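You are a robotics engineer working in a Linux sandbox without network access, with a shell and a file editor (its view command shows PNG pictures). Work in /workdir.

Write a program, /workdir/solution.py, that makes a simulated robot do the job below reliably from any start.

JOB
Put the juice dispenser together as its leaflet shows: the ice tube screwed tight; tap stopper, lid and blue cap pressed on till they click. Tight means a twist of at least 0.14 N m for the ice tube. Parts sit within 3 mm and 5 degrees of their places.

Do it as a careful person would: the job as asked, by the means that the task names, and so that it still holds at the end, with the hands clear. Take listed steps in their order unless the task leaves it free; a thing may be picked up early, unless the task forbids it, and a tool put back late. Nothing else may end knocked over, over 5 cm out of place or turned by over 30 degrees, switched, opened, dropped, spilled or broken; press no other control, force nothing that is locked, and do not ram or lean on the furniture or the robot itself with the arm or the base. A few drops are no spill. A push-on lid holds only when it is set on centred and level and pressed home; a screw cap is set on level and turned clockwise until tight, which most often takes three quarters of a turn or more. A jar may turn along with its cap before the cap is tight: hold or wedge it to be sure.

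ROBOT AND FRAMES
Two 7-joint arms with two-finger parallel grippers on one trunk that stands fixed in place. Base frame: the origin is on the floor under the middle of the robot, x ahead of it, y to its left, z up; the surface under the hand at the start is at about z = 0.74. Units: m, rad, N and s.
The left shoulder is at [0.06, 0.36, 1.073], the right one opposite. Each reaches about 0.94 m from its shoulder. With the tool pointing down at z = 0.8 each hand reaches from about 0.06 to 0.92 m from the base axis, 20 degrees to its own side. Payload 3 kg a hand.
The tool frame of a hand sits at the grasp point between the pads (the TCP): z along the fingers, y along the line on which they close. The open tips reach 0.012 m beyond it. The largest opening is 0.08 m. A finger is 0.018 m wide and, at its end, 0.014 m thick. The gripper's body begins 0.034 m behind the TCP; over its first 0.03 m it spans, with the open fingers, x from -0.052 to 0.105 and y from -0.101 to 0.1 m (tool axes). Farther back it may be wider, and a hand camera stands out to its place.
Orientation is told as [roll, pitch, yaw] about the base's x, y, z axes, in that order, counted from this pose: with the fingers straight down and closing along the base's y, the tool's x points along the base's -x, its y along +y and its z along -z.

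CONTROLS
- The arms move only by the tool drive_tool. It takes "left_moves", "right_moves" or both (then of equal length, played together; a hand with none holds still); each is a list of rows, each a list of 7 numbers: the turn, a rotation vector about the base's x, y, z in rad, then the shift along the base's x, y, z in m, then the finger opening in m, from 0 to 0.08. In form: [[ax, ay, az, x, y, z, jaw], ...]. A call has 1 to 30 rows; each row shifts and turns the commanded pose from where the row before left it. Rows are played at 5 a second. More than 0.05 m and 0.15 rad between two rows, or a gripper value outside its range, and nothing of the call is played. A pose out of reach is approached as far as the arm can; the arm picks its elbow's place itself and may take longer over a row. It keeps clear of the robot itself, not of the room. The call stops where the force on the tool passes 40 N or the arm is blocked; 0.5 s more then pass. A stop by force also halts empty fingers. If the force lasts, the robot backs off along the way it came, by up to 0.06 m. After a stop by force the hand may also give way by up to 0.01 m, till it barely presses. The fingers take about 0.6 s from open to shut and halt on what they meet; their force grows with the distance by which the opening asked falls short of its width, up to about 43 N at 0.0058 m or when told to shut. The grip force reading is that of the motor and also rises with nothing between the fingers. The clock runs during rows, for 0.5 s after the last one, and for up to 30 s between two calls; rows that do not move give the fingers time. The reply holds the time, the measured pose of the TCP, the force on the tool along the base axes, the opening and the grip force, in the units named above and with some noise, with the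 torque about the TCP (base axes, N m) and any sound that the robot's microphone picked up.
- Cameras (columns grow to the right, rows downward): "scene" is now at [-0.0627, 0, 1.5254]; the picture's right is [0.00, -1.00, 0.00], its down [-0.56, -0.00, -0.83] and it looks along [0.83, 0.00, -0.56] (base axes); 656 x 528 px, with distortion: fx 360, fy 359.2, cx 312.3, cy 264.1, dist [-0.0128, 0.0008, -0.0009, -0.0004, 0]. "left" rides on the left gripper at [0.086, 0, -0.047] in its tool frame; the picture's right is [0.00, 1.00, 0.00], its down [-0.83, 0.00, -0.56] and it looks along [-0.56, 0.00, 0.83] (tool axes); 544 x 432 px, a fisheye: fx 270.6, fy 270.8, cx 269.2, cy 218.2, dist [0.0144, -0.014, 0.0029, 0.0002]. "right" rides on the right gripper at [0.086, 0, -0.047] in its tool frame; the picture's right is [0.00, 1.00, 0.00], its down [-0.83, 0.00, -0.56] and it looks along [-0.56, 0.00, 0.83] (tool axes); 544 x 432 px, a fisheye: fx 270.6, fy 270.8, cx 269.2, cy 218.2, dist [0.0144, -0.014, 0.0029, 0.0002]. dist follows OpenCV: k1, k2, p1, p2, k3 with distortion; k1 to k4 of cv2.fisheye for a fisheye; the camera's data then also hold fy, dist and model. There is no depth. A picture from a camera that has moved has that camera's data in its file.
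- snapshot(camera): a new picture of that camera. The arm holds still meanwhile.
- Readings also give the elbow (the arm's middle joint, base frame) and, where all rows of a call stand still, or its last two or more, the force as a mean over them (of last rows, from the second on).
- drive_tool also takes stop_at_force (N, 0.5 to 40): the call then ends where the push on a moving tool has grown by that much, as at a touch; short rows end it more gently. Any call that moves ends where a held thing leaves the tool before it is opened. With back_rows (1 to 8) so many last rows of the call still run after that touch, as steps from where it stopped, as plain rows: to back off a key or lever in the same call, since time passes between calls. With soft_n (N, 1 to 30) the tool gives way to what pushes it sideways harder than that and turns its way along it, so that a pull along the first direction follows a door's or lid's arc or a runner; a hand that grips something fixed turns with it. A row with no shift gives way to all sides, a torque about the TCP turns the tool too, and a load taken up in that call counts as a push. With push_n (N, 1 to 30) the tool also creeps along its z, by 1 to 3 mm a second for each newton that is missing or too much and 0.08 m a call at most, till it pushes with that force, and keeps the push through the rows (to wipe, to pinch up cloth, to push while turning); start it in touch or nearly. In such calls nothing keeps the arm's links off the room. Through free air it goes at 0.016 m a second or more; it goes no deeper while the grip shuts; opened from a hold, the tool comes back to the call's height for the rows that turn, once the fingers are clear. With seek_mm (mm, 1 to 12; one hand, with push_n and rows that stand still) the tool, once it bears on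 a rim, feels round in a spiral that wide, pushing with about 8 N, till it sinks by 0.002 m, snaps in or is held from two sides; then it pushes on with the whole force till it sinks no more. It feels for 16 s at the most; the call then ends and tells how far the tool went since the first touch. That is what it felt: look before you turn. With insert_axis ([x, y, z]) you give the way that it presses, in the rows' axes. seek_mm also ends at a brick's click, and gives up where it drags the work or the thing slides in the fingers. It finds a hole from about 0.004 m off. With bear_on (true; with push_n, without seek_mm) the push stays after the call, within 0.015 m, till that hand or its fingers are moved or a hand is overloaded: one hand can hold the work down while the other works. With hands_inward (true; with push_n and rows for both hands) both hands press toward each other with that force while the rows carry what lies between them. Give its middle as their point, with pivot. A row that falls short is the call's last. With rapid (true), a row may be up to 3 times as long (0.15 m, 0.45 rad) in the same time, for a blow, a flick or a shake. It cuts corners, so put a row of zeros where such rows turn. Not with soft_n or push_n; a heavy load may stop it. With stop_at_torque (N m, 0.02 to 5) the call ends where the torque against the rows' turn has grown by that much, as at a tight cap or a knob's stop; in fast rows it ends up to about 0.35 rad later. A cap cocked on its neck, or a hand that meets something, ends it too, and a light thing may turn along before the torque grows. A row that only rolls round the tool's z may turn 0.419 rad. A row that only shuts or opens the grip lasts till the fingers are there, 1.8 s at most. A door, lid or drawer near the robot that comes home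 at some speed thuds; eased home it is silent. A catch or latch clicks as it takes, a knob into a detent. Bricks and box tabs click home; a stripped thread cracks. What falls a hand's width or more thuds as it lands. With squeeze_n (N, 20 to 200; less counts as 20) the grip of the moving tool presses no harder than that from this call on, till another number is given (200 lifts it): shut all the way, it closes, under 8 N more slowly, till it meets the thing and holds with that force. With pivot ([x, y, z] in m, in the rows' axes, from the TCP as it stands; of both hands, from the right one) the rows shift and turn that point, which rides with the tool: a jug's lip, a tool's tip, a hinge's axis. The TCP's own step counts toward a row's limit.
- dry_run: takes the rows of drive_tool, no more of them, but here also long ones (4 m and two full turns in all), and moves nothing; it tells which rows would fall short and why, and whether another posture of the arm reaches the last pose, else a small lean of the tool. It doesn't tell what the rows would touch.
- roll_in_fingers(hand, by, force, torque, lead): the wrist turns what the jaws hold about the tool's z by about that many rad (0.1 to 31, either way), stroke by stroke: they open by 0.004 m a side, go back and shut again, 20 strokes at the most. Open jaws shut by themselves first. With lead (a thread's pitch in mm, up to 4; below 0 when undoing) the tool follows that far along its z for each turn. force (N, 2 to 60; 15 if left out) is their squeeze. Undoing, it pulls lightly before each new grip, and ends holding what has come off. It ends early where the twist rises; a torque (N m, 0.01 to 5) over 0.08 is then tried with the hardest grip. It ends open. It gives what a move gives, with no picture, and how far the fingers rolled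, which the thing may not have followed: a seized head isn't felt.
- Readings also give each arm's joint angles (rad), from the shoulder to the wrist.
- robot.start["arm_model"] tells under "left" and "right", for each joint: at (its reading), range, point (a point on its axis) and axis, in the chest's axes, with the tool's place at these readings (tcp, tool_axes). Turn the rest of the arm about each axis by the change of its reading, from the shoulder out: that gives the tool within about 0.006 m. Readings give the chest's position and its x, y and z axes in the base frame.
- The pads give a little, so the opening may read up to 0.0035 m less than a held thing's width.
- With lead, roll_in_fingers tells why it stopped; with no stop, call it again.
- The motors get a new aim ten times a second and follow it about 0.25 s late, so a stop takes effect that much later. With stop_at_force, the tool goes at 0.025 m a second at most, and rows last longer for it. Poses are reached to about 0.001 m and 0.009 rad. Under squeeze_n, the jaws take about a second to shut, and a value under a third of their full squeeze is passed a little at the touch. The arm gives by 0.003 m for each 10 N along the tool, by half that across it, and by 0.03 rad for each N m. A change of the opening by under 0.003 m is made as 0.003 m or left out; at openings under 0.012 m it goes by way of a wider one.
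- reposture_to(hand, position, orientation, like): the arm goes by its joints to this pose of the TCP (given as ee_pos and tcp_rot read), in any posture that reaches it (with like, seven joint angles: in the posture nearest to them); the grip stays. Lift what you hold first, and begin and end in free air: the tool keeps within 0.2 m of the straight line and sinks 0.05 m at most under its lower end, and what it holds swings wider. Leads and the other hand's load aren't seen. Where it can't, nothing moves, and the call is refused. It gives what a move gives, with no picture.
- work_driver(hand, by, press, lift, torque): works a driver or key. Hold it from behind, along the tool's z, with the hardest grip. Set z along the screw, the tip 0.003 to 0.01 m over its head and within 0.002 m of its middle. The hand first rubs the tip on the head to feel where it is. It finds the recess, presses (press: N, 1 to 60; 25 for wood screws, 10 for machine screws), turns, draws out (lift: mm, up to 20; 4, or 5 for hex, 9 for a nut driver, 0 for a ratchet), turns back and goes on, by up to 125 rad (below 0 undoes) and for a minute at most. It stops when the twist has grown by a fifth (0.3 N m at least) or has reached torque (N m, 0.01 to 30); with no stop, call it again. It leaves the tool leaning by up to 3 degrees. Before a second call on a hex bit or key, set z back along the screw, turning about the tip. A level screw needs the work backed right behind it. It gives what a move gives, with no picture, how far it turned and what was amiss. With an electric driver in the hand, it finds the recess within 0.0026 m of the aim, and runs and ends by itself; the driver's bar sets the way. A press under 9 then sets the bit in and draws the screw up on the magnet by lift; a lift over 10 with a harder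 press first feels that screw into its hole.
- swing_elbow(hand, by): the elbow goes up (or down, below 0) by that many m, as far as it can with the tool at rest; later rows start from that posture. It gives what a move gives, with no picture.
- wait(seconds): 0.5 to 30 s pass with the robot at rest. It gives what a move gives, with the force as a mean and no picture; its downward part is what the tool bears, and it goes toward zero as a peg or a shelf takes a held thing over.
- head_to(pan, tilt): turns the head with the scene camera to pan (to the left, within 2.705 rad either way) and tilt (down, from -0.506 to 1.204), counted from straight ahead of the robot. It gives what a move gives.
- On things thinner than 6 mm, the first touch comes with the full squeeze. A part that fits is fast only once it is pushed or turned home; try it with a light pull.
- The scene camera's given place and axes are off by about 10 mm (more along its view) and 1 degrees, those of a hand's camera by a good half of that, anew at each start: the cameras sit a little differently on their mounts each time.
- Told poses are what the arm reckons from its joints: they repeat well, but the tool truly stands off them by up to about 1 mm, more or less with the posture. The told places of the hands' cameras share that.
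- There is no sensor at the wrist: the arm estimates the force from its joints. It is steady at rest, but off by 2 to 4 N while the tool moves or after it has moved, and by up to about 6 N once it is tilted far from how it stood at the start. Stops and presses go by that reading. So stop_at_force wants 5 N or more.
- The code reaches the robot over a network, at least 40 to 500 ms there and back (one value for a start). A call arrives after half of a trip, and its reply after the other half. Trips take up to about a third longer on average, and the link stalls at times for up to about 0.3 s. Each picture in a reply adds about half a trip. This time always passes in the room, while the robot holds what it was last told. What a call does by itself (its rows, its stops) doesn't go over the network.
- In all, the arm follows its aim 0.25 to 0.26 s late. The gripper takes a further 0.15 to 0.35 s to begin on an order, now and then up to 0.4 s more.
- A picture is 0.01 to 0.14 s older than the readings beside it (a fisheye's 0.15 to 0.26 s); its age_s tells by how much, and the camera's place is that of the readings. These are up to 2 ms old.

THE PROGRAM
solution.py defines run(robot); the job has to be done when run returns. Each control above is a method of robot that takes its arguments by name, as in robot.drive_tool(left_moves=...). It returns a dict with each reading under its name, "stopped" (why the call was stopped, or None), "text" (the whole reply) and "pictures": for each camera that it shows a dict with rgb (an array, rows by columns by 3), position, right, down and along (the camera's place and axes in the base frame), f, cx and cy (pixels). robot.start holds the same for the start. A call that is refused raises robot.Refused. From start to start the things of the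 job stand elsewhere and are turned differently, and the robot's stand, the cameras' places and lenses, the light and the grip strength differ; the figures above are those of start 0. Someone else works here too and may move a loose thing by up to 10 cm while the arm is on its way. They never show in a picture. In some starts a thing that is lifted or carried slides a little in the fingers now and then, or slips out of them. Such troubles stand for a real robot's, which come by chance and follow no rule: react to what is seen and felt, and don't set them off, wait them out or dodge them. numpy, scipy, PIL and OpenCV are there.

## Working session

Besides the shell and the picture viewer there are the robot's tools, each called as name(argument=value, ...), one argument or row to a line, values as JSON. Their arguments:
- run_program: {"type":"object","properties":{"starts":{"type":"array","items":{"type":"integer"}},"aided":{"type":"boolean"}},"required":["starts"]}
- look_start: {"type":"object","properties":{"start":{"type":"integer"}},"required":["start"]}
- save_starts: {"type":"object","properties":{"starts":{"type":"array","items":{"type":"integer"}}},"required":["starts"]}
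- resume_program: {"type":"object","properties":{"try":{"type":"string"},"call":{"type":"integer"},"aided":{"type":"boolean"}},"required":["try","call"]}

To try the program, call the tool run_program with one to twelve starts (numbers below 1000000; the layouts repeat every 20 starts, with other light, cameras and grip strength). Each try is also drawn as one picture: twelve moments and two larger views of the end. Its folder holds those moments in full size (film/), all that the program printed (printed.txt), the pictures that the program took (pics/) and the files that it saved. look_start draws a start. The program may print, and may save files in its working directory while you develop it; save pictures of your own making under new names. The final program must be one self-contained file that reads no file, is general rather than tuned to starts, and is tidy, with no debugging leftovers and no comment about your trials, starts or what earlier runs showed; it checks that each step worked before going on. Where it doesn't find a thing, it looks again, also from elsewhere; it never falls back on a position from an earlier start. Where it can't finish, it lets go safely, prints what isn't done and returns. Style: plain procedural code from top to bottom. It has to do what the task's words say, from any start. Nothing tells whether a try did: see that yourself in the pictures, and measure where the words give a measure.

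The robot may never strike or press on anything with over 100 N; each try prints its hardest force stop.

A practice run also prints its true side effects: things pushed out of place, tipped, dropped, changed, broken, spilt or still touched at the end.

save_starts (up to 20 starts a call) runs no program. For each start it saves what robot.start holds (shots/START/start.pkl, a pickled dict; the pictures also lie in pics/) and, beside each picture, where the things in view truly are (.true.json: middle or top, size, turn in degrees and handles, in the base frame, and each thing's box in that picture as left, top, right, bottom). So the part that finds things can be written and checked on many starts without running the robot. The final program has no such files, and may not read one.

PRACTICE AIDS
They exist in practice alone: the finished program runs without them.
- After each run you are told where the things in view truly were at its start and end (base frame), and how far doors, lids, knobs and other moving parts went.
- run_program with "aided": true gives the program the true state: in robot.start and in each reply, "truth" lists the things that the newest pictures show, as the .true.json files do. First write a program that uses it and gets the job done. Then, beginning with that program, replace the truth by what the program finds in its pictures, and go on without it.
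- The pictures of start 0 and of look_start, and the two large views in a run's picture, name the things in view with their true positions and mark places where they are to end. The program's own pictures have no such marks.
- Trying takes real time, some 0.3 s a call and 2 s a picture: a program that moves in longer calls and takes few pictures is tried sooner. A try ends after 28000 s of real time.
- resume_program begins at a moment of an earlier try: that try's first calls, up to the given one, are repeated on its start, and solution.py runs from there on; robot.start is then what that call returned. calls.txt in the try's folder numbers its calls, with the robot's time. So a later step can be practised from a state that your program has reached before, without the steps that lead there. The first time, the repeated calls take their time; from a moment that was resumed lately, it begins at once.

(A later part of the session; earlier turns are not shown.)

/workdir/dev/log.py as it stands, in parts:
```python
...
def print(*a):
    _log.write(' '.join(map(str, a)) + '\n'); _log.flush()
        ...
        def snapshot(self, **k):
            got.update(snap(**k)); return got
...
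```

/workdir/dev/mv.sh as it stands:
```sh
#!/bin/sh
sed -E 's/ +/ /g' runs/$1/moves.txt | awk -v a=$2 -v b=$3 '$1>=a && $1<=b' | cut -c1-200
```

run_program(
  starts=[1001,1006],
  aided=true,
)

```text
start 1001: the program ran to its end; ended at 497 s after 236 calls; force stops 0; side effects: none; picture: runs/039_start1001/film.png
truly, at the start (base frame, m): dispenser stand middle [0.493, 0.116, 0.808], turned 63.0 degrees; drip cup middle [0.406, -0.119, 0.754], turned -89.0 degrees; drip grid middle [0.41, -0.213, 0.773], turned -89.0 degrees; dispenser tank middle [0.497, 0.427, 0.811], turned -81.0 degrees; tap stopper middle [0.478, -0.177, 0.759], turned -89.0 degrees; ice tube middle [0.578, 0.318, 0.828], turned -81.0 degrees; dispenser lid middle [0.564, -0.132, 0.759], turned -89.0 degrees; ice tube cap middle [0.53, -0.256, 0.753], turned -89.0 degrees; dispenser leaflet middle [0.783, 0.066, 0.873], turned -89.0 degrees; dispenser parts tray middle [0.498, -0.181, 0.754], turned -89.0 degrees; dispenser tank tray middle [0.482, 0.384, 0.747], turned -81.0 degrees; ripe mango bottle middle [0.585, -0.56, 0.814], turned -40.0 degrees
truly, at the end (base frame, m): dispenser stand middle [0.481, 0.104, 0.808], turned -67.0 degrees; drip cup middle [0.424, 0.08, 0.762], turned -19.0 degrees; drip grid middle [0.423, 0.081, 0.771], turned 12.0 degrees; dispenser tank middle [0.492, 0.108, 0.912], turned -66.0 degrees; tap stopper middle [0.425, 0.079, 0.882], turned -49.0 degrees; ice tube middle [0.514, 0.118, 0.934], turned -78.0 degrees; dispenser lid middle [0.514, 0.118, 0.986], turned -54.0 degrees; ice tube cap middle [0.514, 0.118, 1.016], turned -89.0 degrees; dispenser tank tray middle [0.482, 0.384, 0.747], turned -81.0 degrees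; ripe mango bottle middle [0.585, -0.56, 0.814], turned -40.0 degrees; dispenser parts tray middle [0.498, -0.181, 0.754], turned -89.0 degrees; green mango bottle middle [0.585, -0.645, 0.814], turned -15.0 degrees
The dispenser is put together.

start 1006: the program ran to its end; ended at 433 s after 237 calls; force stops 0; side effects: none; picture: runs/039_start1006/film.png
truly, at the start (base frame, m): dispenser stand middle [0.438, 0.098, 0.808], turned -109.0 degrees; drip cup middle [0.405, -0.097, 0.754], turned -90.0 degrees; drip grid middle [0.406, -0.192, 0.773], turned -90.0 degrees; dispenser tank middle [0.519, 0.394, 0.811], turned -93.0 degrees; tap stopper middle [0.474, -0.158, 0.759], turned -90.0 degrees; ice tube middle [0.575, 0.271, 0.828], turned -93.0 degrees; dispenser lid middle [0.562, -0.115, 0.759], turned -90.0 degrees; ice tube cap middle [0.524, -0.238, 0.753], turned -90.0 degrees; dispenser tank tray middle [0.495, 0.355, 0.747], turned -93.0 degrees; dispenser parts tray middle [0.494, -0.163, 0.754], turned -90.0 degrees; dispenser leaflet middle [0.774, 0.058, 0.873], turned -90.0 degrees; ripe mango bottle middle [0.585, -0.56, 0.814], turned -40.0 degrees
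truly, at the end (base frame, m): dispenser stand middle [0.449, 0.086, 0.808], turned -74.0 degrees; drip cup middle [0.391, 0.068, 0.762], turned -42.0 degrees; drip grid middle [0.39, 0.068, 0.771], turned 1.0 degrees; dispenser tank middle [0.461, 0.09, 0.912], turned -75.0 degrees; tap stopper middle [0.39, 0.071, 0.882], turned -61.0 degrees; ice tube middle [0.484, 0.095, 0.934], turned -84.0 degrees; dispenser lid middle [0.484, 0.095, 0.986], turned -60.0 degrees; ice tube cap middle [0.484, 0.095, 1.016], turned -89.0 degrees; dispenser tank tray middle [0.495, 0.355, 0.747], turned -93.0 degrees; ripe mango bottle middle [0.585, -0.56, 0.814], turned -40.0 degrees; dispenser parts tray middle [0.494, -0.163, 0.754], turned -90.0 degrees; green mango bottle middle [0.585, -0.645, 0.814], turned -15.0 degrees
The dispenser is put together.
```

```bash
cd /workdir; for r in 038_start1006 039_start1006 038_start1001 039_start1001; do echo == $r; python3 - <<EOF
rows=[l.split() for l in open('runs/$r/calls.txt')]
prev=0
out=[]
for r in rows:
    t=float(r[1]); 
    out.append(f"{r[0]}:{r[3][:2]}:{t-prev:.1f}")
    prev=t
print(' '.join(out[50:162]))
EOF
done; cat runs/038_start1006/printed.txt runs/038_start1001/printed.txt
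```

```text
== 038_start1006
51:dr:3.8 52:dr:2.1 53:dr:1.0 54:dr:1.5 55:wa:1.2 56:sn:0.1 57:dr:4.5 58:wa:1.2 59:sn:0.1 60:dr:1.9 61:dr:2.0 62:dr:1.8 63:dr:2.9 64:dr:1.2 65:dr:1.1 66:dr:1.2 67:wa:1.2 68:sn:0.2 69:dr:4.3 70:wa:1.2 71:sn:0.1 72:dr:1.8 73:dr:2.1 74:dr:1.9 75:dr:4.6 76:dr:1.4 77:dr:1.6 78:dr:1.2 79:dr:0.9 80:dr:0.8 81:dr:1.3 82:wa:1.1 83:sn:0.2 84:dr:2.8 85:re:1.0 86:dr:0.3 87:dr:4.0 88:wa:1.2 89:sn:0.1 90:dr:1.5 91:dr:2.3 92:dr:1.8 93:dr:1.1 94:dr:2.2 95:wa:1.2 96:sn:0.1 97:dr:1.9 98:dr:2.0 99:wa:1.1 100:sn:0.2 101:dr:1.2 102:dr:2.1 103:dr:1.3 104:dr:0.8 105:dr:0.8 106:dr:1.1 107:wa:1.1 108:sn:0.2 109:dr:4.3 110:re:0.8 111:dr:0.2 112:dr:3.9 113:wa:1.2 114:sn:0.1 115:dr:1.5 116:dr:2.1 117:dr:1.8 118:dr:1.1 119:dr:3.3 120:wa:1.1 121:sn:0.2 122:dr:1.8 123:dr:2.0 124:wa:1.2 125:sn:0.1 126:dr:1.2 127:dr:2.3 128:dr:1.2 129:dr:0.9 130:dr:1.0 131:dr:1.0 132:wa:1.2 133:sn:0.1 134:dr:4.0 135:re:1.1 136:dr:0.1 137:dr:2.9 138:wa:1.2 139:sn:0.1 140:dr:1.6 141:dr:2.0 142:dr:1.3 143:dr:1.0 144:dr:2.0 145:dr:2.4 146:dr:1.1 147:wa:1.1 148:sn:0.2 149:dr:1.9 150:dr:1.1 151:wa:1.1 152:sn:0.2 153:dr:1.6 154:dr:4.9 155:dr:1.3 156:dr:1.0 157:wa:1.2 158:sn:0.2 159:dr:2.6 160:re:1.0 161:dr:0.2 162:dr:4.3
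== 039_start1006
51:dr:5.1 52:dr:1.4 53:dr:2.1 54:dr:1.0 55:dr:0.9 56:dr:0.8 57:dr:1.3 58:wa:1.2 59:sn:0.1 60:dr:5.4 61:re:1.0 62:dr:0.3 63:dr:4.0 64:wa:1.2 65:sn:0.2 66:dr:1.4 67:dr:2.3 68:dr:1.7 69:dr:1.0 70:dr:2.1 71:wa:1.1 72:sn:0.2 73:dr:1.9 74:dr:2.0 75:wa:1.2 76:sn:0.2 77:dr:1.3 78:dr:2.1 79:dr:1.1 80:dr:0.8 81:dr:1.0 82:dr:1.1 83:wa:1.1 84:sn:0.2 85:dr:3.9 86:re:0.8 87:dr:0.3 88:dr:3.8 89:wa:1.2 90:sn:0.2 91:dr:1.5 92:dr:2.0 93:dr:1.7 94:dr:1.0 95:dr:3.3 96:wa:1.2 97:sn:0.1 98:dr:2.0 99:dr:1.9 100:wa:1.2 101:sn:0.1 102:dr:1.3 103:dr:2.0 104:dr:1.3 105:dr:0.8 106:dr:0.9 107:dr:1.0 108:wa:1.2 109:sn:0.1 110:dr:3.6 111:re:1.0 112:dr:0.2 113:dr:2.9 114:wa:1.1 115:sn:0.2 116:dr:1.6 117:dr:2.3 118:dr:1.3 119:dr:1.0 120:dr:2.0 121:dr:2.5 122:dr:1.2 123:wa:1.1 124:sn:0.2 125:dr:1.9 126:dr:1.1 127:wa:1.2 128:sn:0.1 129:dr:1.6 130:dr:4.9 131:dr:1.6 132:dr:1.1 133:wa:1.1 134:sn:0.2 135:dr:3.4 136:re:1.1 137:dr:0.3 138:dr:4.2 139:wa:1.1 140:sn:0.2 141:dr:1.5 142:dr:2.0 143:dr:1.2 144:dr:1.1 145:dr:2.7 146:wa:1.2 147:sn:0.1 148:dr:4.7 149:dr:3.9 150:dr:0.9 151:dr:0.8 152:wa:1.1 153:sn:0.2 154:dr:1.5 155:dr:2.8 156:dr:2.3 157:dr:4.6 158:dr:2.0 159:dr:0.8 160:dr:0.9 161:dr:0.9 162:dr:1.0
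== 038_start1001
51:dr:1.7 52:dr:1.3 53:dr:1.1 54:dr:1.9 55:wa:1.4 56:sn:0.4 57:dr:2.1 58:wa:1.4 59:sn:0.4 60:dr:2.1 61:dr:2.1 62:dr:1.5 63:dr:6.9 64:dr:2.9 65:dr:1.4 66:dr:1.5 67:dr:1.3 68:dr:1.1 69:dr:5.3 70:wa:1.4 71:sn:0.4 72:dr:6.9 73:wa:1.4 74:sn:0.4 75:dr:2.0 76:dr:2.1 77:dr:2.0 78:dr:4.9 79:dr:1.4 80:dr:2.0 81:dr:1.3 82:dr:1.0 83:dr:5.3 84:wa:1.4 85:sn:0.4 86:dr:3.4 87:re:2.0 88:dr:0.5 89:dr:4.3 90:wa:1.4 91:sn:0.4 92:dr:1.8 93:dr:2.5 94:dr:1.8 95:dr:1.3 96:dr:2.7 97:wa:1.4 98:sn:0.4 99:dr:2.1 100:dr:2.2 101:wa:1.4 102:sn:0.4 103:dr:1.6 104:dr:2.4 105:dr:1.5 106:dr:1.1 107:dr:1.1 108:dr:1.3 109:wa:1.4 110:sn:0.4 111:dr:4.8 112:re:1.9 113:dr:0.5 114:dr:4.1 115:wa:1.4 116:sn:0.3 117:dr:1.8 118:dr:2.3 119:dr:2.1 120:dr:1.3 121:dr:3.7 122:wa:1.4 123:sn:0.3 124:dr:2.2 125:dr:2.3 126:wa:1.4 127:sn:0.4 128:dr:1.5 129:dr:2.4 130:dr:1.5 131:dr:1.1 132:dr:1.1 133:dr:1.3 134:wa:1.4 135:sn:0.3 136:dr:4.1 137:re:1.3 138:dr:0.4 139:dr:3.1 140:wa:1.4 141:sn:0.4 142:dr:1.9 143:dr:2.3 144:dr:1.5 145:dr:1.3 146:dr:2.1 147:dr:2.9 148:dr:1.3 149:wa:1.3 150:sn:0.4 151:dr:2.3 152:dr:1.3 153:wa:1.3 154:sn:0.4 155:dr:2.0 156:dr:4.9 157:dr:1.5 158:dr:1.3 159:wa:1.4 160:sn:0.3 161:dr:3.0 162:re:1.3
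== 039_start1001
51:dr:2.8 52:dr:1.5 53:dr:2.2 54:dr:1.2 55:dr:1.1 56:dr:5.3 57:dr:1.1 58:wa:1.4 59:sn:0.4 60:dr:3.1 61:re:1.7 62:dr:0.4 63:dr:4.3 64:wa:1.4 65:sn:0.3 66:dr:1.8 67:dr:2.6 68:dr:1.9 69:dr:1.3 70:dr:2.9 71:wa:1.4 72:sn:0.4 73:dr:2.2 74:dr:2.2 75:wa:1.4 76:sn:0.3 77:dr:1.6 78:dr:2.1 79:dr:1.3 80:dr:1.1 81:dr:1.0 82:dr:1.3 83:wa:1.4 84:sn:0.4 85:dr:4.5 86:dr:1.1 87:re:1.2 88:dr:0.5 89:dr:4.1 90:wa:1.3 91:sn:0.4 92:dr:1.8 93:dr:2.5 94:dr:2.0 95:dr:1.3 96:dr:3.7 97:wa:1.4 98:sn:0.4 99:dr:2.1 100:dr:2.2 101:wa:1.4 102:sn:0.4 103:dr:1.5 104:dr:2.1 105:dr:1.5 106:dr:1.1 107:dr:1.1 108:dr:1.4 109:wa:1.4 110:sn:0.4 111:dr:5.0 112:re:2.0 113:dr:0.4 114:dr:3.1 115:wa:1.4 116:sn:0.4 117:dr:2.1 118:dr:2.5 119:dr:1.4 120:dr:1.3 121:dr:2.2 122:dr:2.7 123:dr:1.3 124:wa:1.4 125:sn:0.4 126:dr:2.3 127:dr:1.2 128:wa:1.4 129:sn:0.4 130:dr:1.9 131:dr:5.2 132:dr:1.4 133:dr:1.3 134:wa:1.4 135:sn:0.4 136:dr:3.0 137:re:1.1 138:dr:0.5 139:dr:4.3 140:wa:1.3 141:sn:0.4 142:dr:1.8 143:dr:2.5 144:dr:1.6 145:dr:1.3 146:dr:2.9 147:wa:1.4 148:sn:0.4 149:dr:4.2 150:dr:4.1 151:dr:1.1 152:dr:1.1 153:wa:1.4 154:sn:0.4 155:dr:1.8 156:dr:3.2 157:dr:2.5 158:dr:4.9 159:dr:2.1 160:dr:1.1 161:dr:1.1 162:dr:1.1
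The dispenser is put together.
The dispenser is put together.
```

```bash
cd /workdir; grep "roll_\|push_n" runs/039_start1006/moves.txt runs/039_start1001/moves.txt | sed -E 's/ +/ /g; s/q\[[^]]*\]//' | cut -c1-260; grep "<call" runs/039_start1006/trace.txt | cut -c1-260; ls runs/038_start1006/pics | tr '\n' ' '
```

```text
runs/039_start1006/moves.txt:156 drive l t=242.1 (540.2 114.5 994.8) rot(0.3 -25.2 -73.1) open 0.0 grip 27 F(-3.8 1.8 14.5) M[-0.08 0.25 0. ]  {'push_n': 15, 'insert_axis': [0, 0, -1], 'bear_on': True}
runs/039_start1006/moves.txt:157 drive r t=246.7 (389.4 69.6 896.6) rot(-0.4 -25.4 16.9) open 26.9 grip 39 F(2.2 -4.1 27.1) M[-0.04 -0.04 -0.13]  {'push_n': 27, 'insert_axis': [0, 0, -1]}
runs/039_start1006/moves.txt:186 roll_ l t=348.1 (483.5 94.7 1005.9) rot(0.0 1.0 -143.3) open 60.9 grip 0 F(-1.2 -0.3 -0.4) M[ 0.19 -0.08 0.1 ]  {'by': 20, 'force': 20, 'torque': 0.35, 'lead': 2}
runs/039_start1006/moves.txt:208 drive r t=390.0 (481.9 95.3 1001.5) rot(0.0 -0.8 47.2) open 54.7 grip 39 F(-4.0 -3.4 26.2) M[ 0.01 -0.13 0.06]  {'push_n': 27, 'insert_axis': [0, 0, -1]}
runs/039_start1006/moves.txt:231 drive r t=424.3 (483.2 96.9 1022.5) rot(-0.2 0.4 46.9) open 49.0 grip 39 F(-1.6 -3.0 27.5) M[0. 0.01 0.09]  {'push_n': 27, 'insert_axis': [0, 0, -1]}
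runs/039_start1001/moves.txt:157 drive l t=288.4 (568.9 143.4 994.7) rot(0.4 -25.2 -65.1) open 0.0 grip 24 F(-4.7 0.0 15.9) M[ 0.05 -0.03 0.28]  {'push_n': 15, 'insert_axis': [0, 0, -1], 'bear_on': True}
runs/039_start1001/moves.txt:158 drive r t=293.3 (424.5 77.3 896.5) rot(-0.1 -24.5 25.0) open 26.4 grip 34 F(1.2 -5.5 26.9) M[ 0.02 0.15 -0.03]  {'push_n': 27, 'insert_axis': [0, 0, -1]}
runs/039_start1001/moves.txt:187 roll_ l t=399.6 (513.7 117.1 1007.2) rot(-0.1 -0.2 -155.3) open 61.1 grip 0 F(-2.1 0.0 -2.3) M[-0.07 -0.33 0.02]  {'by': 20, 'force': 20, 'torque': 0.35, 'lead': 2}
runs/039_start1001/moves.txt:209 drive r t=446.4 (513.8 118.1 1001.2) rot(-0.3 -0.5 46.5) open 55.1 grip 34 F(-0.4 -5.4 25.5) M[0.27 0.5 0.02]  {'push_n': 27, 'insert_axis': [0, 0, -1]}
runs/039_start1001/moves.txt:230 drive r t=485.4 (514.2 118.6 1024.7) rot(0.1 -1.1 46.2) open 48.8 grip 34 F(-4.5 -4.2 26.8) M[-0.05 0.08 -0.02]  {'push_n': 27, 'insert_axis': [0, 0, -1]}
    <call 52 drive_tool t=88.7: stopped in row 4 (left hand): the force on the tool changed by as much as was asked; the commanded pose now lies on the row's line, as far along as the tool got>
    <call 78 drive_tool t=126.7: stopped in row 8 (right hand): the force on the tool changed by as much as was asked; the commanded pose now lies on the row's line, as far along as the tool got>
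    <call 103 drive_tool t=161.5: stopped in row 7 (right hand): the force on the tool changed by as much as was asked; the commanded pose now lies on the row's line, as far along as the tool got>
    <call 130 drive_tool t=199.8: stopped in row 21 (left hand): the force on the tool changed by as much as was asked; the commanded pose now lies on the row's line, as far along as the tool got>
    <call 149 drive_tool t=232.5: stopped in row 16 (left hand): the force on the tool changed by as much as was asked; the commanded pose now lies on the row's line, as far along as the tool got>
    <call 155 drive_tool t=239.8: stopped in row 11 (right hand): the force on the tool changed by as much as was asked; the commanded pose now lies on the row's line, as far along as the tool got>
    <call 157 drive_tool t=246.7: heard: snap>
    <call 185 drive_tool t=294.6: stopped in row 7 (left hand): the force on the tool changed by as much as was asked; the commanded pose now lies on the row's line, as far along as the tool got>
    <call 186 roll_in_fingers t=348.1: stopped: the twist at the wrist rose to the torque asked for>
    <call 207 drive_tool t=385.3: stopped in row 28 (right hand): the force on the tool changed by as much as was asked; the commanded pose now lies on the row's line, as far along as the tool got>
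    <call 208 drive_tool t=390.0: heard: snap>
    <call 230 drive_tool t=419.6: stopped in row 10 (right hand): the force on the tool changed by as much as was asked; the commanded pose now lies on the row's line, as far along as the tool got>
    <call 231 drive_tool t=424.3: heard: snap>
000_left.json 000_left.png 000_right.json 000_right.png 000_scene.json 000_scene.png 009_scene.json 009_scene.png 012_left.json 012_left.png 016_left.json 016_left.png 020_left.json 020_left.png 024_left.json 024_left.png 029_left.json 029_left.png 033_left.json 033_left.png 040_right.json 040_right.png 043_right.json 043_right.png 048_right.json 048_right.png 052_right.json 052_right.png 058_left.json 058_left.png 070_left.json 070_left.png 074_left.json 074_left.png 085_left.json 085_left.png 089_left.json 089_left.png 103_left.json 103_left.png 110_right.json 110_right.png 118_right.json 118_right.png 123_right.json 123_right.png 132_right.json 132_right.png 139_right.json 139_right.png 147_right.json 147_right.png 151_right.json 151_right.png 160_right.json 160_right.png 167_left.json 167_left.png 177_left.json 177_left.png 181_left.json 181_left.png 188_left.json 188_left.png 195_right.json 195_right.png 202_right.json 202_right.png 209_right.json 209_right.png 229_left.json 229_left.png 238_left.json 238_left.png 242_left.json 242_left.png 254_right.json 254_right.png 263_right.json 263_right.png 267_right.json 267_right.png 278_right.json 278_right.png 285_right.json 285_right.png 289_right.json 289_right.png 
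```

```bash
cd /workdir; cat > solution.py <<'EOF'
def run(robot):
    print(robot.start["text"][:1500])
    for cam in ("left", "scene"):
        r = robot.snapshot(camera=cam)
    for e in r.get("truth") or []:
        if 'bottle' not in e['name']:
            print(e['name'], e['centre'], e['yaw'], e['tilt'])
EOF
```

```text
(no output)
```

resume_program(
  try="038_start1006",
  call=63,
  aided=true,
)

```text
start 1006: the program ran to its end; ended at 109 s after 2 calls; force stops 2, the hardest at 46 N; side effects: jd stand is still touched; picture: runs/040_start1006/film.png
truly, at the start (base frame, m): dispenser stand middle [0.438, 0.098, 0.808], turned -109.0 degrees; drip cup middle [0.405, -0.097, 0.754], turned -90.0 degrees; drip grid middle [0.406, -0.192, 0.773], turned -90.0 degrees; dispenser tank middle [0.519, 0.394, 0.811], turned -93.0 degrees; tap stopper middle [0.474, -0.158, 0.759], turned -90.0 degrees; ice tube middle [0.575, 0.271, 0.828], turned -93.0 degrees; dispenser lid middle [0.562, -0.115, 0.759], turned -90.0 degrees; ice tube cap middle [0.524, -0.238, 0.753], turned -90.0 degrees; dispenser tank tray middle [0.495, 0.355, 0.747], turned -93.0 degrees; dispenser parts tray middle [0.494, -0.163, 0.754], turned -90.0 degrees; dispenser leaflet middle [0.774, 0.058, 0.873], turned -90.0 degrees; ripe mango bottle middle [0.585, -0.56, 0.814], turned -40.0 degrees
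truly, at the end (base frame, m): dispenser stand middle [0.442, 0.102, 0.823], turned -109.0 degrees; drip cup middle [0.405, -0.097, 0.754], turned -90.0 degrees; drip grid middle [0.406, -0.192, 0.773], turned -90.0 degrees; dispenser tank middle [0.519, 0.394, 0.811], turned -93.0 degrees; tap stopper middle [0.474, -0.158, 0.759], turned -90.0 degrees; ice tube middle [0.575, 0.271, 0.828], turned -93.0 degrees; dispenser lid middle [0.562, -0.115, 0.759], turned -90.0 degrees; ice tube cap middle [0.524, -0.238, 0.753], turned -90.0 degrees; dispenser tank tray middle [0.495, 0.355, 0.747], turned -93.0 degrees; dispenser parts tray middle [0.494, -0.163, 0.754], turned -90.0 degrees; dispenser leaflet middle [0.774, 0.058, 0.873], turned -90.0 degrees; ripe mango bottle middle [0.585, -0.56, 0.814], turned -40.0 degrees; green mango bottle middle [0.585, -0.645, 0.814], turned -15.0 degrees
clock: 108.7
left_ee_pos: [0.4244, 0.1086, 0.8899]
left_tcp_rot: [0.0, 0.005, -0.326]
left_wrist_force: [-3.4, 1.8, 0.4]
left_moment: [-0.43, 0.19, -0.34]
left_opening: 0.0289
left_grip_force: 39.4
left_joint angles: [0.106, 0.028, 0.494, 2.587, -0.024, 0.534, 0.293]
left_elbow: [0.137, 0.3119, 1.3872]
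right_ee_pos: [0.4005, -0.3799, 1.0992]
right_tcp_rot: [-0.003, -0.002, 0.005]
right_wrist_force: [0.4, 0.0, -1.5]
right_moment: [-0.04, -0.15, 0.03]
right_opening: 0.0799
right_grip_force: 0.0
right_joint angles: [-0.072, -0.682, 0.014, 2.628, 0.005, 1.194, -0.068]
right_elbow: [-0.075, -0.3488, 1.3702]
left joints allow a turn about the tool's z of: [3.84, -1.745]
chest position: [0.0001, 0.0001, 1.0731]
chest axes: [[1.0, 0.0, -0.0001], [0.0, 1.0, 0.0], [0.0001, 0.0, 1.0]]
head pan, tilt: [0.0, 0.6]
stops so far: 2, the hardest at 46 N
stopped in row 12 (left hand): the force on the tool passed its limit at 42 N (the readings are from after the stop); the commanded pose is now the measured one
dispenser stand [0.442, 0.102, 0.823] -109.0 11
drip cup [0.405, -0.097, 0.754] -90.0 0
drip grid [0.406, -0.192, 0.773] -90.0 0
dispenser tank [0.519, 0.394, 0.811] -93.0 0
tap stopper [0.474, -0.158, 0.759] -90.0 0
ice tube [0.575, 0.271, 0.828] -93.0 0
dispenser lid [0.562, -0.115, 0.759] -90.0 0
ice tube cap [0.524, -0.238, 0.753] -90.0 0
dispenser tank tray [0.495, 0.355, 0.747] -93.0 0
dispenser parts tray [0.494, -0.163, 0.754] -90.0 0
dispenser leaflet [0.774, 0.058, 0.873] -90.0 0
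```

```bash
cd /workdir; ls runs/040_start1006/pics; python3 - <<'EOF'
import cv2, glob, numpy as np
ps = ['runs/038_start1006/pics/058_left.png','runs/038_start1006/pics/070_left.png'] + sorted(glob.glob('runs/040_start1006/pics/*left.png'))[-1:] + sorted(glob.glob('runs/040_start1006/pics/*scene.png'))[-1:]
ims = [cv2.resize(cv2.imread(p), (640, 508)) for p in ps]
print(ps)
cv2.imwrite('dev/a.png', np.vstack([np.hstack(ims[:2]), np.hstack(ims[2:4])]))
EOF
sh dev/mv.sh 039_start1006 44 56
```

```text
081_left.json
081_left.png
082_scene.json
082_scene.png
['runs/038_start1006/pics/058_left.png', 'runs/038_start1006/pics/070_left.png', 'runs/040_start1006/pics/081_left.png', 'runs/040_start1006/pics/082_scene.png']
44 repos r t=73.0 (400.0 -380.3 1100.4) rot(0.2 -0.3 0.2) open 79.9 grip 0 F(0.5 0.4 -1.7) M[ 0. -0.07 0.09] q[-0.05 -0.68 -0.01 2.63 -0. 1.19 -0.06] {'position': [0.4, -0.38, 1.1], 'orientation': [0.
45 drive l t=75.5 (407.3 108.1 960.6) rot(0.2 0.1 -18.4) open 50.0 grip 0 F(1.0 0.9 -0.3) M[-0.15 0.13 -0.21] q[ 0.13 -0.21 0.51 2.59 0.14 0.74 0.2 ] {}
48 drive l t=78.6 (408.2 108.8 899.8) rot(0.1 0.2 -19.4) open 50.0 grip 0 F(1.8 2.1 0.3) M[-0.14 0.13 0. ] q[ 0.1 -0.04 0.52 2.63 0.04 0.55 0.26] {}
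49 drive l t=80.5 (407.2 109.4 870.4) rot(0.1 0.1 -18.9) open 50.0 grip 0 F(1.2 1.2 0.5) M[-0.07 0.07 -0.11] q[ 0.1 0.05 0.52 2.64 -0.06 0.46 0.34] {'stop_at_force': 8}
50 drive l t=82.2 (406.9 109.7 870.4) rot(0.1 -0.4 -18.9) open 28.9 grip 39 F(-2.5 4.0 1.8) M[-0.31 -0.05 0.08] q[ 0.1 0.05 0.52 2.64 -0.06 0.45 0.34] {'squeeze_n': 200}
51 drive l t=87.3 (440.5 84.4 881.6) rot(0.0 -0.5 19.6) open 29.6 grip 39 F(2.7 -1.3 -4.8) M[-0.08 -0.06 -0.4 ] q[ 0.17 0.12 0.44 2.5 -0.12 0.52 1.06] {}
52 drive l t=88.7 (439.1 82.8 879.8) rot(0.1 -0.6 19.6) open 29.6 grip 39 F(-1.2 -4.3 -2.9) M[-0.17 -0.08 -0.25] q[ 0.18 0.12 0.44 2.5 -0.13 0.52 1.07] {'stop_at_force': 10}
53 drive l t=90.8 (439.1 82.4 879.6) rot(0.2 -0.8 19.5) open 50.7 grip 0 F(0.2 -0.5 -0.9) M[ 0. -0.01 0.07] q[ 0.18 0.13 0.44 2.5 -0.13 0.52 1.08] {}
54 drive l t=91.8 (439.4 85.2 940.1) rot(0.2 -0.2 20.3) open 50.7 grip 0 F(0.0 0.5 -0.1) M[-0.02 -0.08 -0.15] q[ 0.17 -0.03 0.46 2.48 0.02 0.69 0.97] {}
55 drive l t=92.7 (439.0 82.4 939.6) rot(0.2 -0.6 19.8) open 50.7 grip 0 F(1.1 1.2 -0.3) M[0.07 0.13 0.01] q[ 0.17 -0.03 0.46 2.48 0. 0.68 0.98] {}
56 drive l t=93.5 (438.9 82.9 950.2) rot(0.1 -0.6 19.8) open 50.7 grip 0 F(1.1 2.0 -0.7) M[-0.01 0.15 -0.31] q[ 0.18 -0.06 0.46 2.48 0.02 0.71 0.96] {}
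```

View /workdir/dev/a.png

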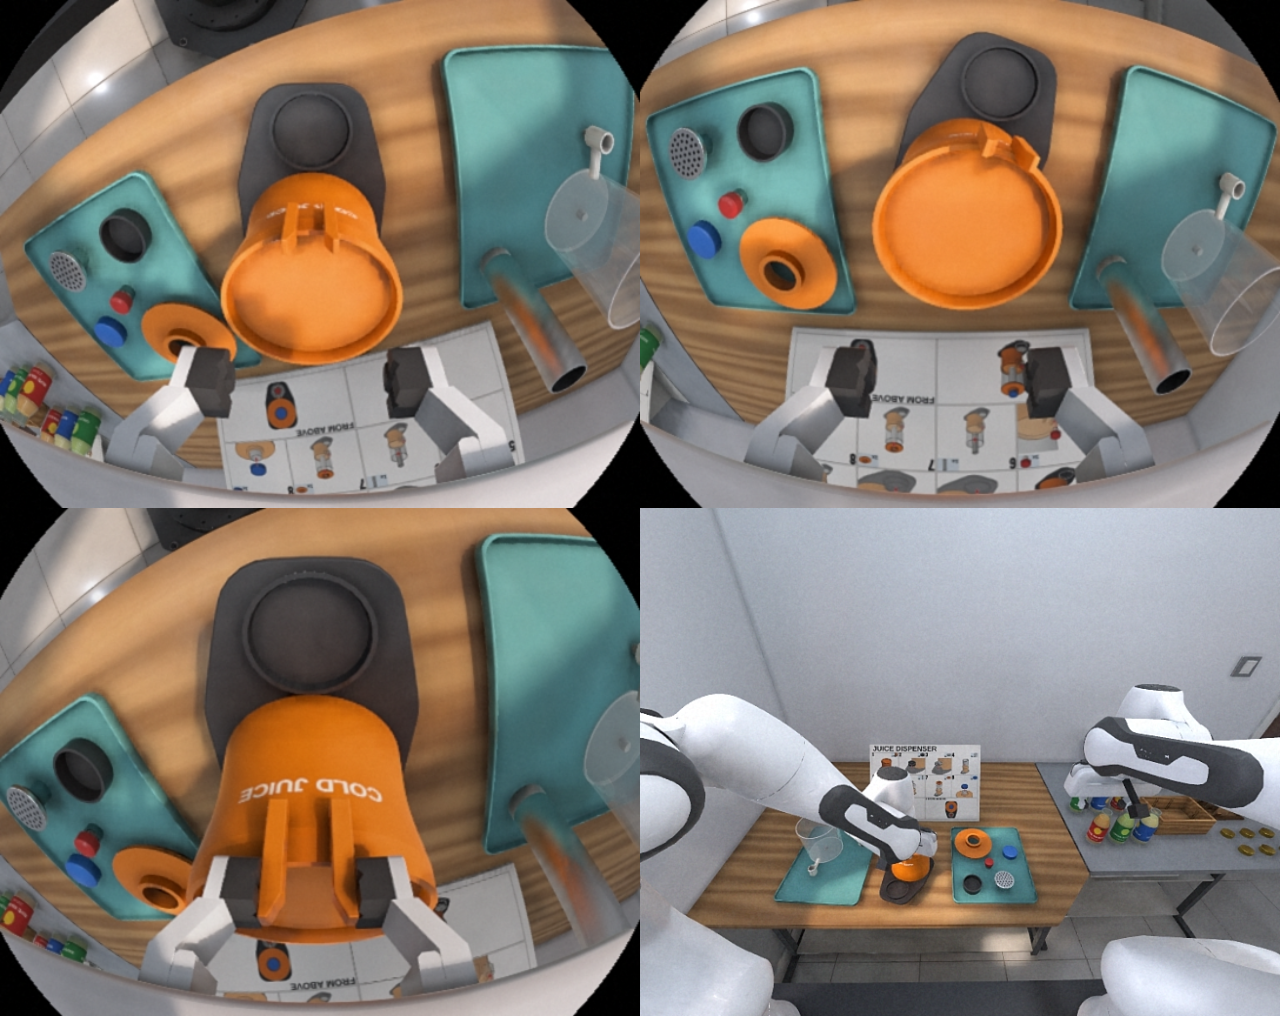

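resume_program(
  try="038_start1001",
  call=64,
  aided=true,
)

```text
start 1001: the program ran to its end; ended at 130 s after 2 calls; force stops 1, the hardest at 40 N; side effects: jd stand is still touched; picture: runs/041_start1001/film.png
truly, at the start (base frame, m): dispenser stand middle [0.493, 0.116, 0.808], turned 63.0 degrees; drip cup middle [0.406, -0.119, 0.754], turned -89.0 degrees; drip grid middle [0.41, -0.213, 0.773], turned -89.0 degrees; dispenser tank middle [0.497, 0.427, 0.811], turned -81.0 degrees; tap stopper middle [0.478, -0.177, 0.759], turned -89.0 degrees; ice tube middle [0.578, 0.318, 0.828], turned -81.0 degrees; dispenser lid middle [0.564, -0.132, 0.759], turned -89.0 degrees; ice tube cap middle [0.53, -0.256, 0.753], turned -89.0 degrees; dispenser leaflet middle [0.783, 0.066, 0.873], turned -89.0 degrees; dispenser parts tray middle [0.498, -0.181, 0.754], turned -89.0 degrees; dispenser tank tray middle [0.482, 0.384, 0.747], turned -81.0 degrees; ripe mango bottle middle [0.585, -0.56, 0.814], turned -40.0 degrees
truly, at the end (base frame, m): dispenser stand middle [0.487, 0.109, 0.817], turned -45.0 degrees; drip cup middle [0.406, -0.119, 0.754], turned -89.0 degrees; drip grid middle [0.41, -0.213, 0.773], turned -89.0 degrees; dispenser tank middle [0.497, 0.427, 0.811], turned -81.0 degrees; tap stopper middle [0.478, -0.177, 0.759], turned -89.0 degrees; ice tube middle [0.578, 0.318, 0.828], turned -81.0 degrees; dispenser lid middle [0.564, -0.132, 0.759], turned -89.0 degrees; ice tube cap middle [0.53, -0.256, 0.753], turned -89.0 degrees; dispenser parts tray middle [0.498, -0.181, 0.754], turned -89.0 degrees; dispenser leaflet middle [0.783, 0.066, 0.873], turned -89.0 degrees; dispenser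 tank tray middle [0.482, 0.384, 0.747], turned -81.0 degrees; ripe mango bottle middle [0.585, -0.56, 0.814], turned -40.0 degrees; green mango bottle middle [0.585, -0.645, 0.814], turned -15.0 degrees
clock: 128.4
left_ee_pos: [0.4709, 0.091, 0.8835]
left_tcp_rot: [0.004, 0.002, -2.8]
left_wrist_force: [-1.2, 1.6, -5.2]
left_moment: [-0.1, 0.13, 0.23]
left_opening: 0.03
left_grip_force: 33.4
left_joint angles: [-0.3, 0.237, 0.852, 2.424, -0.326, 0.579, -1.988]
left_elbow: [0.2001, 0.338, 1.367]
right_ee_pos: [0.4, -0.3795, 1.0999]
right_tcp_rot: [-0.004, 0.003, 0.001]
right_wrist_force: [-0.5, -1.0, -1.1]
right_moment: [0.17, 0.05, 0.09]
right_opening: 0.0799
right_grip_force: 0.0
right_joint angles: [-0.049, -0.679, -0.007, 2.623, -0.007, 1.201, -0.052]
right_elbow: [-0.074, -0.3539, 1.3711]
left joints allow a turn about the tool's z of: [2.094, -4.189]
chest position: [0.0001, 0.0001, 1.0729]
chest axes: [[1.0, 0.0, 0.0], [0.0, 1.0, 0.0], [0.0, 0.0, 1.0]]
head pan, tilt: [-0.002, 0.6]
stops so far: 1, the hardest at 40 N
dispenser stand [0.487, 0.109, 0.817] -45.0 5
drip cup [0.406, -0.119, 0.754] -89.0 0
drip grid [0.41, -0.213, 0.773] -89.0 0
dispenser tank [0.497, 0.427, 0.811] -81.0 0
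tap stopper [0.478, -0.177, 0.759] -89.0 0
ice tube [0.578, 0.318, 0.828] -81.0 0
dispenser lid [0.564, -0.132, 0.759] -89.0 0
ice tube cap [0.53, -0.256, 0.753] -89.0 0
dispenser parts tray [0.498, -0.181, 0.754] -89.0 0
dispenser leaflet [0.783, 0.066, 0.873] -89.0 0
dispenser tank tray [0.482, 0.384, 0.747] -81.0 0
```

```bash
cd /workdir; grep -l "passed its limit" runs/0[23]*/trace.txt | wc -l; ls runs/0[23]*/trace.txt | wc -l; for f in $(grep -l "passed its limit" runs/0[23]*/trace.txt); do d=$(dirname $f); grep "passed its limit" $f | while read l; do n=$(echo $l | sed -E 's/<call ([0-9]+).*/\1/'); echo "$d $(echo $l | cut -c1-125)"; done; done | head -40; cat dev/mk3.sh; ls dev
```

```text
10
85
runs/021_start5 <call 201 drive_tool t=275.9: left hand out of reach, approached as far as the arm can: row 7 (row 7: the arm would meet the 
runs/021_start5 Trouble with the tube: the left hand was stopped: stopped in row 7 (right hand): the force on the tool passed its limit at 63
runs/021_start5 <call 254 drive_tool t=334.0: left hand out of reach, approached as far as the arm can: row 7 (row 7: the arm would meet the 
runs/021_start5 Trouble with the tube: the left hand was stopped: stopped in row 7 (right hand): the force on the tool passed its limit at 65
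runs/021_start7 <call 45 drive_tool t=82.7: stopped in row 22 (left hand): the force on the tool passed its limit at 47 N (the readings are f
runs/021_start7 turned stopped in row 22 (left hand): the force on the tool passed its limit at 47 N (the readings are from after the stop); 
runs/021_start7 <call 189 drive_tool t=283.1: stopped in row 7 (right hand): the force on the tool passed its limit at 67 N (the readings are
runs/021_start7 Trouble with the tube: the left hand was stopped: stopped in row 7 (right hand): the force on the tool passed its limit at 67
runs/021_start7 <call 216 drive_tool t=316.3: stopped in row 7 (right hand): the force on the tool passed its limit at 66 N (the readings are
runs/021_start7 Trouble with the tube: the left hand was stopped: stopped in row 7 (right hand): the force on the tool passed its limit at 66
runs/023_start11 <call 176 drive_tool t=341.8: stopped in row 10 (left hand): the force on the tool passed its limit at 60 N (the readings are
runs/023_start11 Trouble: the left hand was stopped: stopped in row 10 (left hand): the force on the tool passed its limit at 60 N (the readin
runs/023_start11 <call 186 drive_tool t=367.2: stopped in row 8 (left hand): the force on the tool passed its limit at 52 N (the readings are 
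runs/023_start11 Trouble: the left hand was stopped: stopped in row 8 (left hand): the force on the tool passed its limit at 52 N (the reading
runs/023_start11 <call 196 drive_tool t=392.2: stopped in row 8 (left hand): the force on the tool passed its limit at 46 N (the readings are 
runs/023_start11 Trouble: the left hand was stopped: stopped in row 8 (left hand): the force on the tool passed its limit at 46 N (the reading
runs/023_start11 <call 206 drive_tool t=418.0: stopped in row 8 (left hand): the force on the tool passed its limit at 50 N (the readings are 
runs/023_start11 Trouble: the left hand was stopped: stopped in row 8 (left hand): the force on the tool passed its limit at 50 N (the reading
runs/023_start11 <call 216 drive_tool t=443.1: stopped in row 5 (left hand): the force on the tool passed its limit at 40 N (the readings are 
runs/023_start11 Trouble: the left hand was stopped: stopped in row 5 (left hand): the force on the tool passed its limit at 40 N (the reading
runs/026_start4 <call 71 drive_tool t=144.6: stopped in row 3 (left hand): the force on the tool passed its limit at 148 N (the readings are 
runs/026_start4 Trouble the left hand was stopped: stopped in row 3 (left hand): the force on the tool passed its limit at 148 N (the reading
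runs/031_start208 <call 262 drive_tool t=492.5: stopped in row 2 (left hand): the force on the tool passed its limit at 61 N (the readings are 
runs/031_start208 Trouble: the left hand was stopped: stopped in row 2 (left hand): the force on the tool passed its limit at 61 N (the reading
runs/031_start208 <call 273 drive_tool t=514.7: stopped in row 3 (left hand): the force on the tool passed its limit at 65 N (the readings are 
runs/031_start208 Trouble: the left hand was stopped: stopped in row 3 (left hand): the force on the tool passed its limit at 65 N (the reading
runs/031_start208 <call 284 drive_tool t=538.7: stopped in row 3 (left hand): the force on the tool passed its limit at 69 N (the readings are 
runs/031_start208 Trouble: the left hand was stopped: stopped in row 3 (left hand): the force on the tool passed its limit at 69 N (the reading
runs/031_start208 <call 295 drive_tool t=562.3: stopped in row 2 (left hand): the force on the tool passed its limit at 63 N (the readings are 
runs/031_start208 Trouble: the left hand was stopped: stopped in row 2 (left hand): the force on the tool passed its limit at 63 N (the reading
runs/031_start208 <call 307 drive_tool t=585.5: stopped in row 3 (left hand): the force on the tool passed its limit at 69 N (the readings are 
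runs/031_start208 Trouble: the left hand was stopped: stopped in row 3 (left hand): the force on the tool passed its limit at 69 N (the reading
runs/031_start208 <call 319 drive_tool t=608.5: stopped in row 3 (left hand): the force on the tool passed its limit at 48 N (the readings are 
runs/031_start208 Trouble: the left hand was stopped: stopped in row 3 (left hand): the force on the tool passed its limit at 48 N (the reading
runs/031_start208 <call 331 drive_tool t=631.7: stopped in row 2 (left hand): the force on the tool passed its limit at 62 N (the readings are 
runs/031_start208 Trouble: the left hand was stopped: stopped in row 2 (left hand): the force on the tool passed its limit at 62 N (the reading
runs/031_start208 <call 342 drive_tool t=653.9: stopped in row 3 (left hand): the force on the tool passed its limit at 78 N (the readings are 
runs/031_start208 Trouble: the left hand was stopped: stopped in row 3 (left hand): the force on the tool passed its limit at 78 N (the reading
runs/031_start208 <call 353 drive_tool t=677.7: stopped in row 3 (left hand): the force on the tool passed its limit at 63 N (the readings are 
runs/031_start208 Trouble: the left hand was stopped: stopped in row 3 (left hand): the force on the tool passed its limit at 63 N (the reading
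#!/bin/sh
( cat src/*.py dev/log.py; echo "PLAN = $1"; cat dev/lab3.py ) > solution.py
a.png
aided.py
b.png
ba.py
base.py
c.png
cal.pkl
cams.py
d.png
ev.py
ev2.py
final.py
fk.py
geo.py
ik.py
lab1.py
lab2.py
lab3.py
lab4.py
log.py
mk.sh
mk3.sh
mk4.sh
mv.sh
o1.txt
o2.txt
off.py
ortho.py
ov.py
shapes.py
sheet.py
sheet0.png
sheet1.png
sheet2.png
sheet3.png
shp.py
side.py
solution_038.py
st.py
sub.py
t1.py
t10.py
t11.py
t12.py
t13.py
t14.py
t15.py
t16.py
t17.py
t18.py
t19.py
t2.py
t20.py
t21.py
t22.py
t23.py
t24.py
t3.py
t4.py
t5.py
t6.py
t7.py
t8.py
t9.py
t_survey.py
tab.py
tr.sh
unused.py
view.py
vis.py
```

resume_program(
  try="038_start1001",
  call=62,
  aided=true,
)

```text
start 1001: the program ran to its end; ended at 120 s after 2 calls; force stops 1, the hardest at 40 N; side effects: jd stand is still touched; picture: runs/042_start1001/film.png
truly, at the start (base frame, m): dispenser stand middle [0.493, 0.116, 0.808], turned 63.0 degrees; drip cup middle [0.406, -0.119, 0.754], turned -89.0 degrees; drip grid middle [0.41, -0.213, 0.773], turned -89.0 degrees; dispenser tank middle [0.497, 0.427, 0.811], turned -81.0 degrees; tap stopper middle [0.478, -0.177, 0.759], turned -89.0 degrees; ice tube middle [0.578, 0.318, 0.828], turned -81.0 degrees; dispenser lid middle [0.564, -0.132, 0.759], turned -89.0 degrees; ice tube cap middle [0.53, -0.256, 0.753], turned -89.0 degrees; dispenser leaflet middle [0.783, 0.066, 0.873], turned -89.0 degrees; dispenser parts tray middle [0.498, -0.181, 0.754], turned -89.0 degrees; dispenser tank tray middle [0.482, 0.384, 0.747], turned -81.0 degrees; ripe mango bottle middle [0.585, -0.56, 0.814], turned -40.0 degrees
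truly, at the end (base frame, m): dispenser stand middle [0.502, 0.095, 0.809], turned 60.0 degrees; drip cup middle [0.406, -0.119, 0.754], turned -89.0 degrees; drip grid middle [0.41, -0.213, 0.773], turned -89.0 degrees; dispenser tank middle [0.497, 0.427, 0.811], turned -81.0 degrees; tap stopper middle [0.478, -0.177, 0.759], turned -89.0 degrees; ice tube middle [0.578, 0.318, 0.828], turned -81.0 degrees; dispenser lid middle [0.564, -0.132, 0.759], turned -89.0 degrees; ice tube cap middle [0.53, -0.256, 0.753], turned -89.0 degrees; dispenser leaflet middle [0.783, 0.066, 0.873], turned -89.0 degrees; dispenser parts tray middle [0.498, -0.181, 0.754], turned -89.0 degrees; dispenser tank tray middle [0.482, 0.384, 0.747], turned -81.0 degrees; ripe mango bottle middle [0.585, -0.56, 0.814], turned -40.0 degrees; green mango bottle middle [0.585, -0.645, 0.814], turned -15.0 degrees
clock: 118.6
left_ee_pos: [0.5297, 0.0792, 0.8699]
left_tcp_rot: [0.0, -0.004, -0.52]
left_wrist_force: [-0.4, -0.2, -0.8]
left_mean force: [-1.11, -0.68, -0.62]
left_moment: [-0.39, -0.25, 0.09]
left_opening: 0.029
left_grip_force: 34.1
left_joint angles: [0.145, 0.337, 0.386, 2.232, -0.22, 0.604, 0.173]
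left_elbow: [0.2299, 0.304, 1.3459]
right_ee_pos: [0.4, -0.3797, 1.0998]
right_tcp_rot: [-0.004, 0.004, 0.002]
right_wrist_force: [-0.4, -1.5, -0.4]
right_mean force: [-0.49, -1.49, -0.38]
right_moment: [0.17, 0.02, 0.03]
right_opening: 0.0799
right_grip_force: 0.1
right_joint angles: [-0.049, -0.679, -0.007, 2.623, -0.007, 1.201, -0.052]
right_elbow: [-0.0741, -0.354, 1.3708]
left joints allow a turn about the tool's z of: [4.363, -2.094]
chest position: [0.0002, 0.0001, 1.0729]
chest axes: [[1.0, 0.0, -0.0001], [0.0, 1.0, 0.0], [0.0001, 0.0, 1.0]]
head pan, tilt: [-0.002, 0.6]
stops so far: 1, the hardest at 40 N
dispenser stand [0.502, 0.095, 0.809] 60.0 0
drip cup [0.406, -0.119, 0.754] -89.0 0
drip grid [0.41, -0.213, 0.773] -89.0 0
dispenser tank [0.497, 0.427, 0.811] -81.0 0
tap stopper [0.478, -0.177, 0.759] -89.0 0
ice tube [0.578, 0.318, 0.828] -81.0 0
dispenser lid [0.564, -0.132, 0.759] -89.0 0
ice tube cap [0.53, -0.256, 0.753] -89.0 0
dispenser leaflet [0.783, 0.066, 0.873] -89.0 0
dispenser parts tray [0.498, -0.181, 0.754] -89.0 0
dispenser tank tray [0.482, 0.384, 0.747] -81.0 0
```

```bash
cd /workdir; ls runs/041_start1001/pics runs/042_start1001/pics; ls runs/038_start1001/pics | grep png | sed -n 14,22p; python3 - <<'EOF'
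import cv2, glob, numpy as np
ps = sorted(glob.glob('runs/038_start1001/pics/0[567]*_left.png'))[:2]
ps = [ps[0]] + sorted(glob.glob('runs/042_start1001/pics/*left.png'))[-1:] + sorted(glob.glob('runs/041_start1001/pics/*left.png'))[-1:] + [ps[1]]
ims = [cv2.resize(cv2.imread(p), (640, 508)) for p in ps]
print(ps)
cv2.imwrite('dev/a.png', np.vstack([np.hstack(ims[:2]), np.hstack(ims[2:4])]))
EOF
```

```text
runs/041_start1001/pics:
085_left.json
085_left.png
086_scene.json
086_scene.png

runs/042_start1001/pics:
082_left.json
082_left.png
084_scene.json
084_scene.png
052_right.png
059_left.png
072_left.png
075_left.png
091_left.png
095_left.png
108_left.png
115_right.png
123_right.png
['runs/038_start1001/pics/059_left.png', 'runs/042_start1001/pics/082_left.png', 'runs/041_start1001/pics/085_left.png', 'runs/038_start1001/pics/072_left.png']
```

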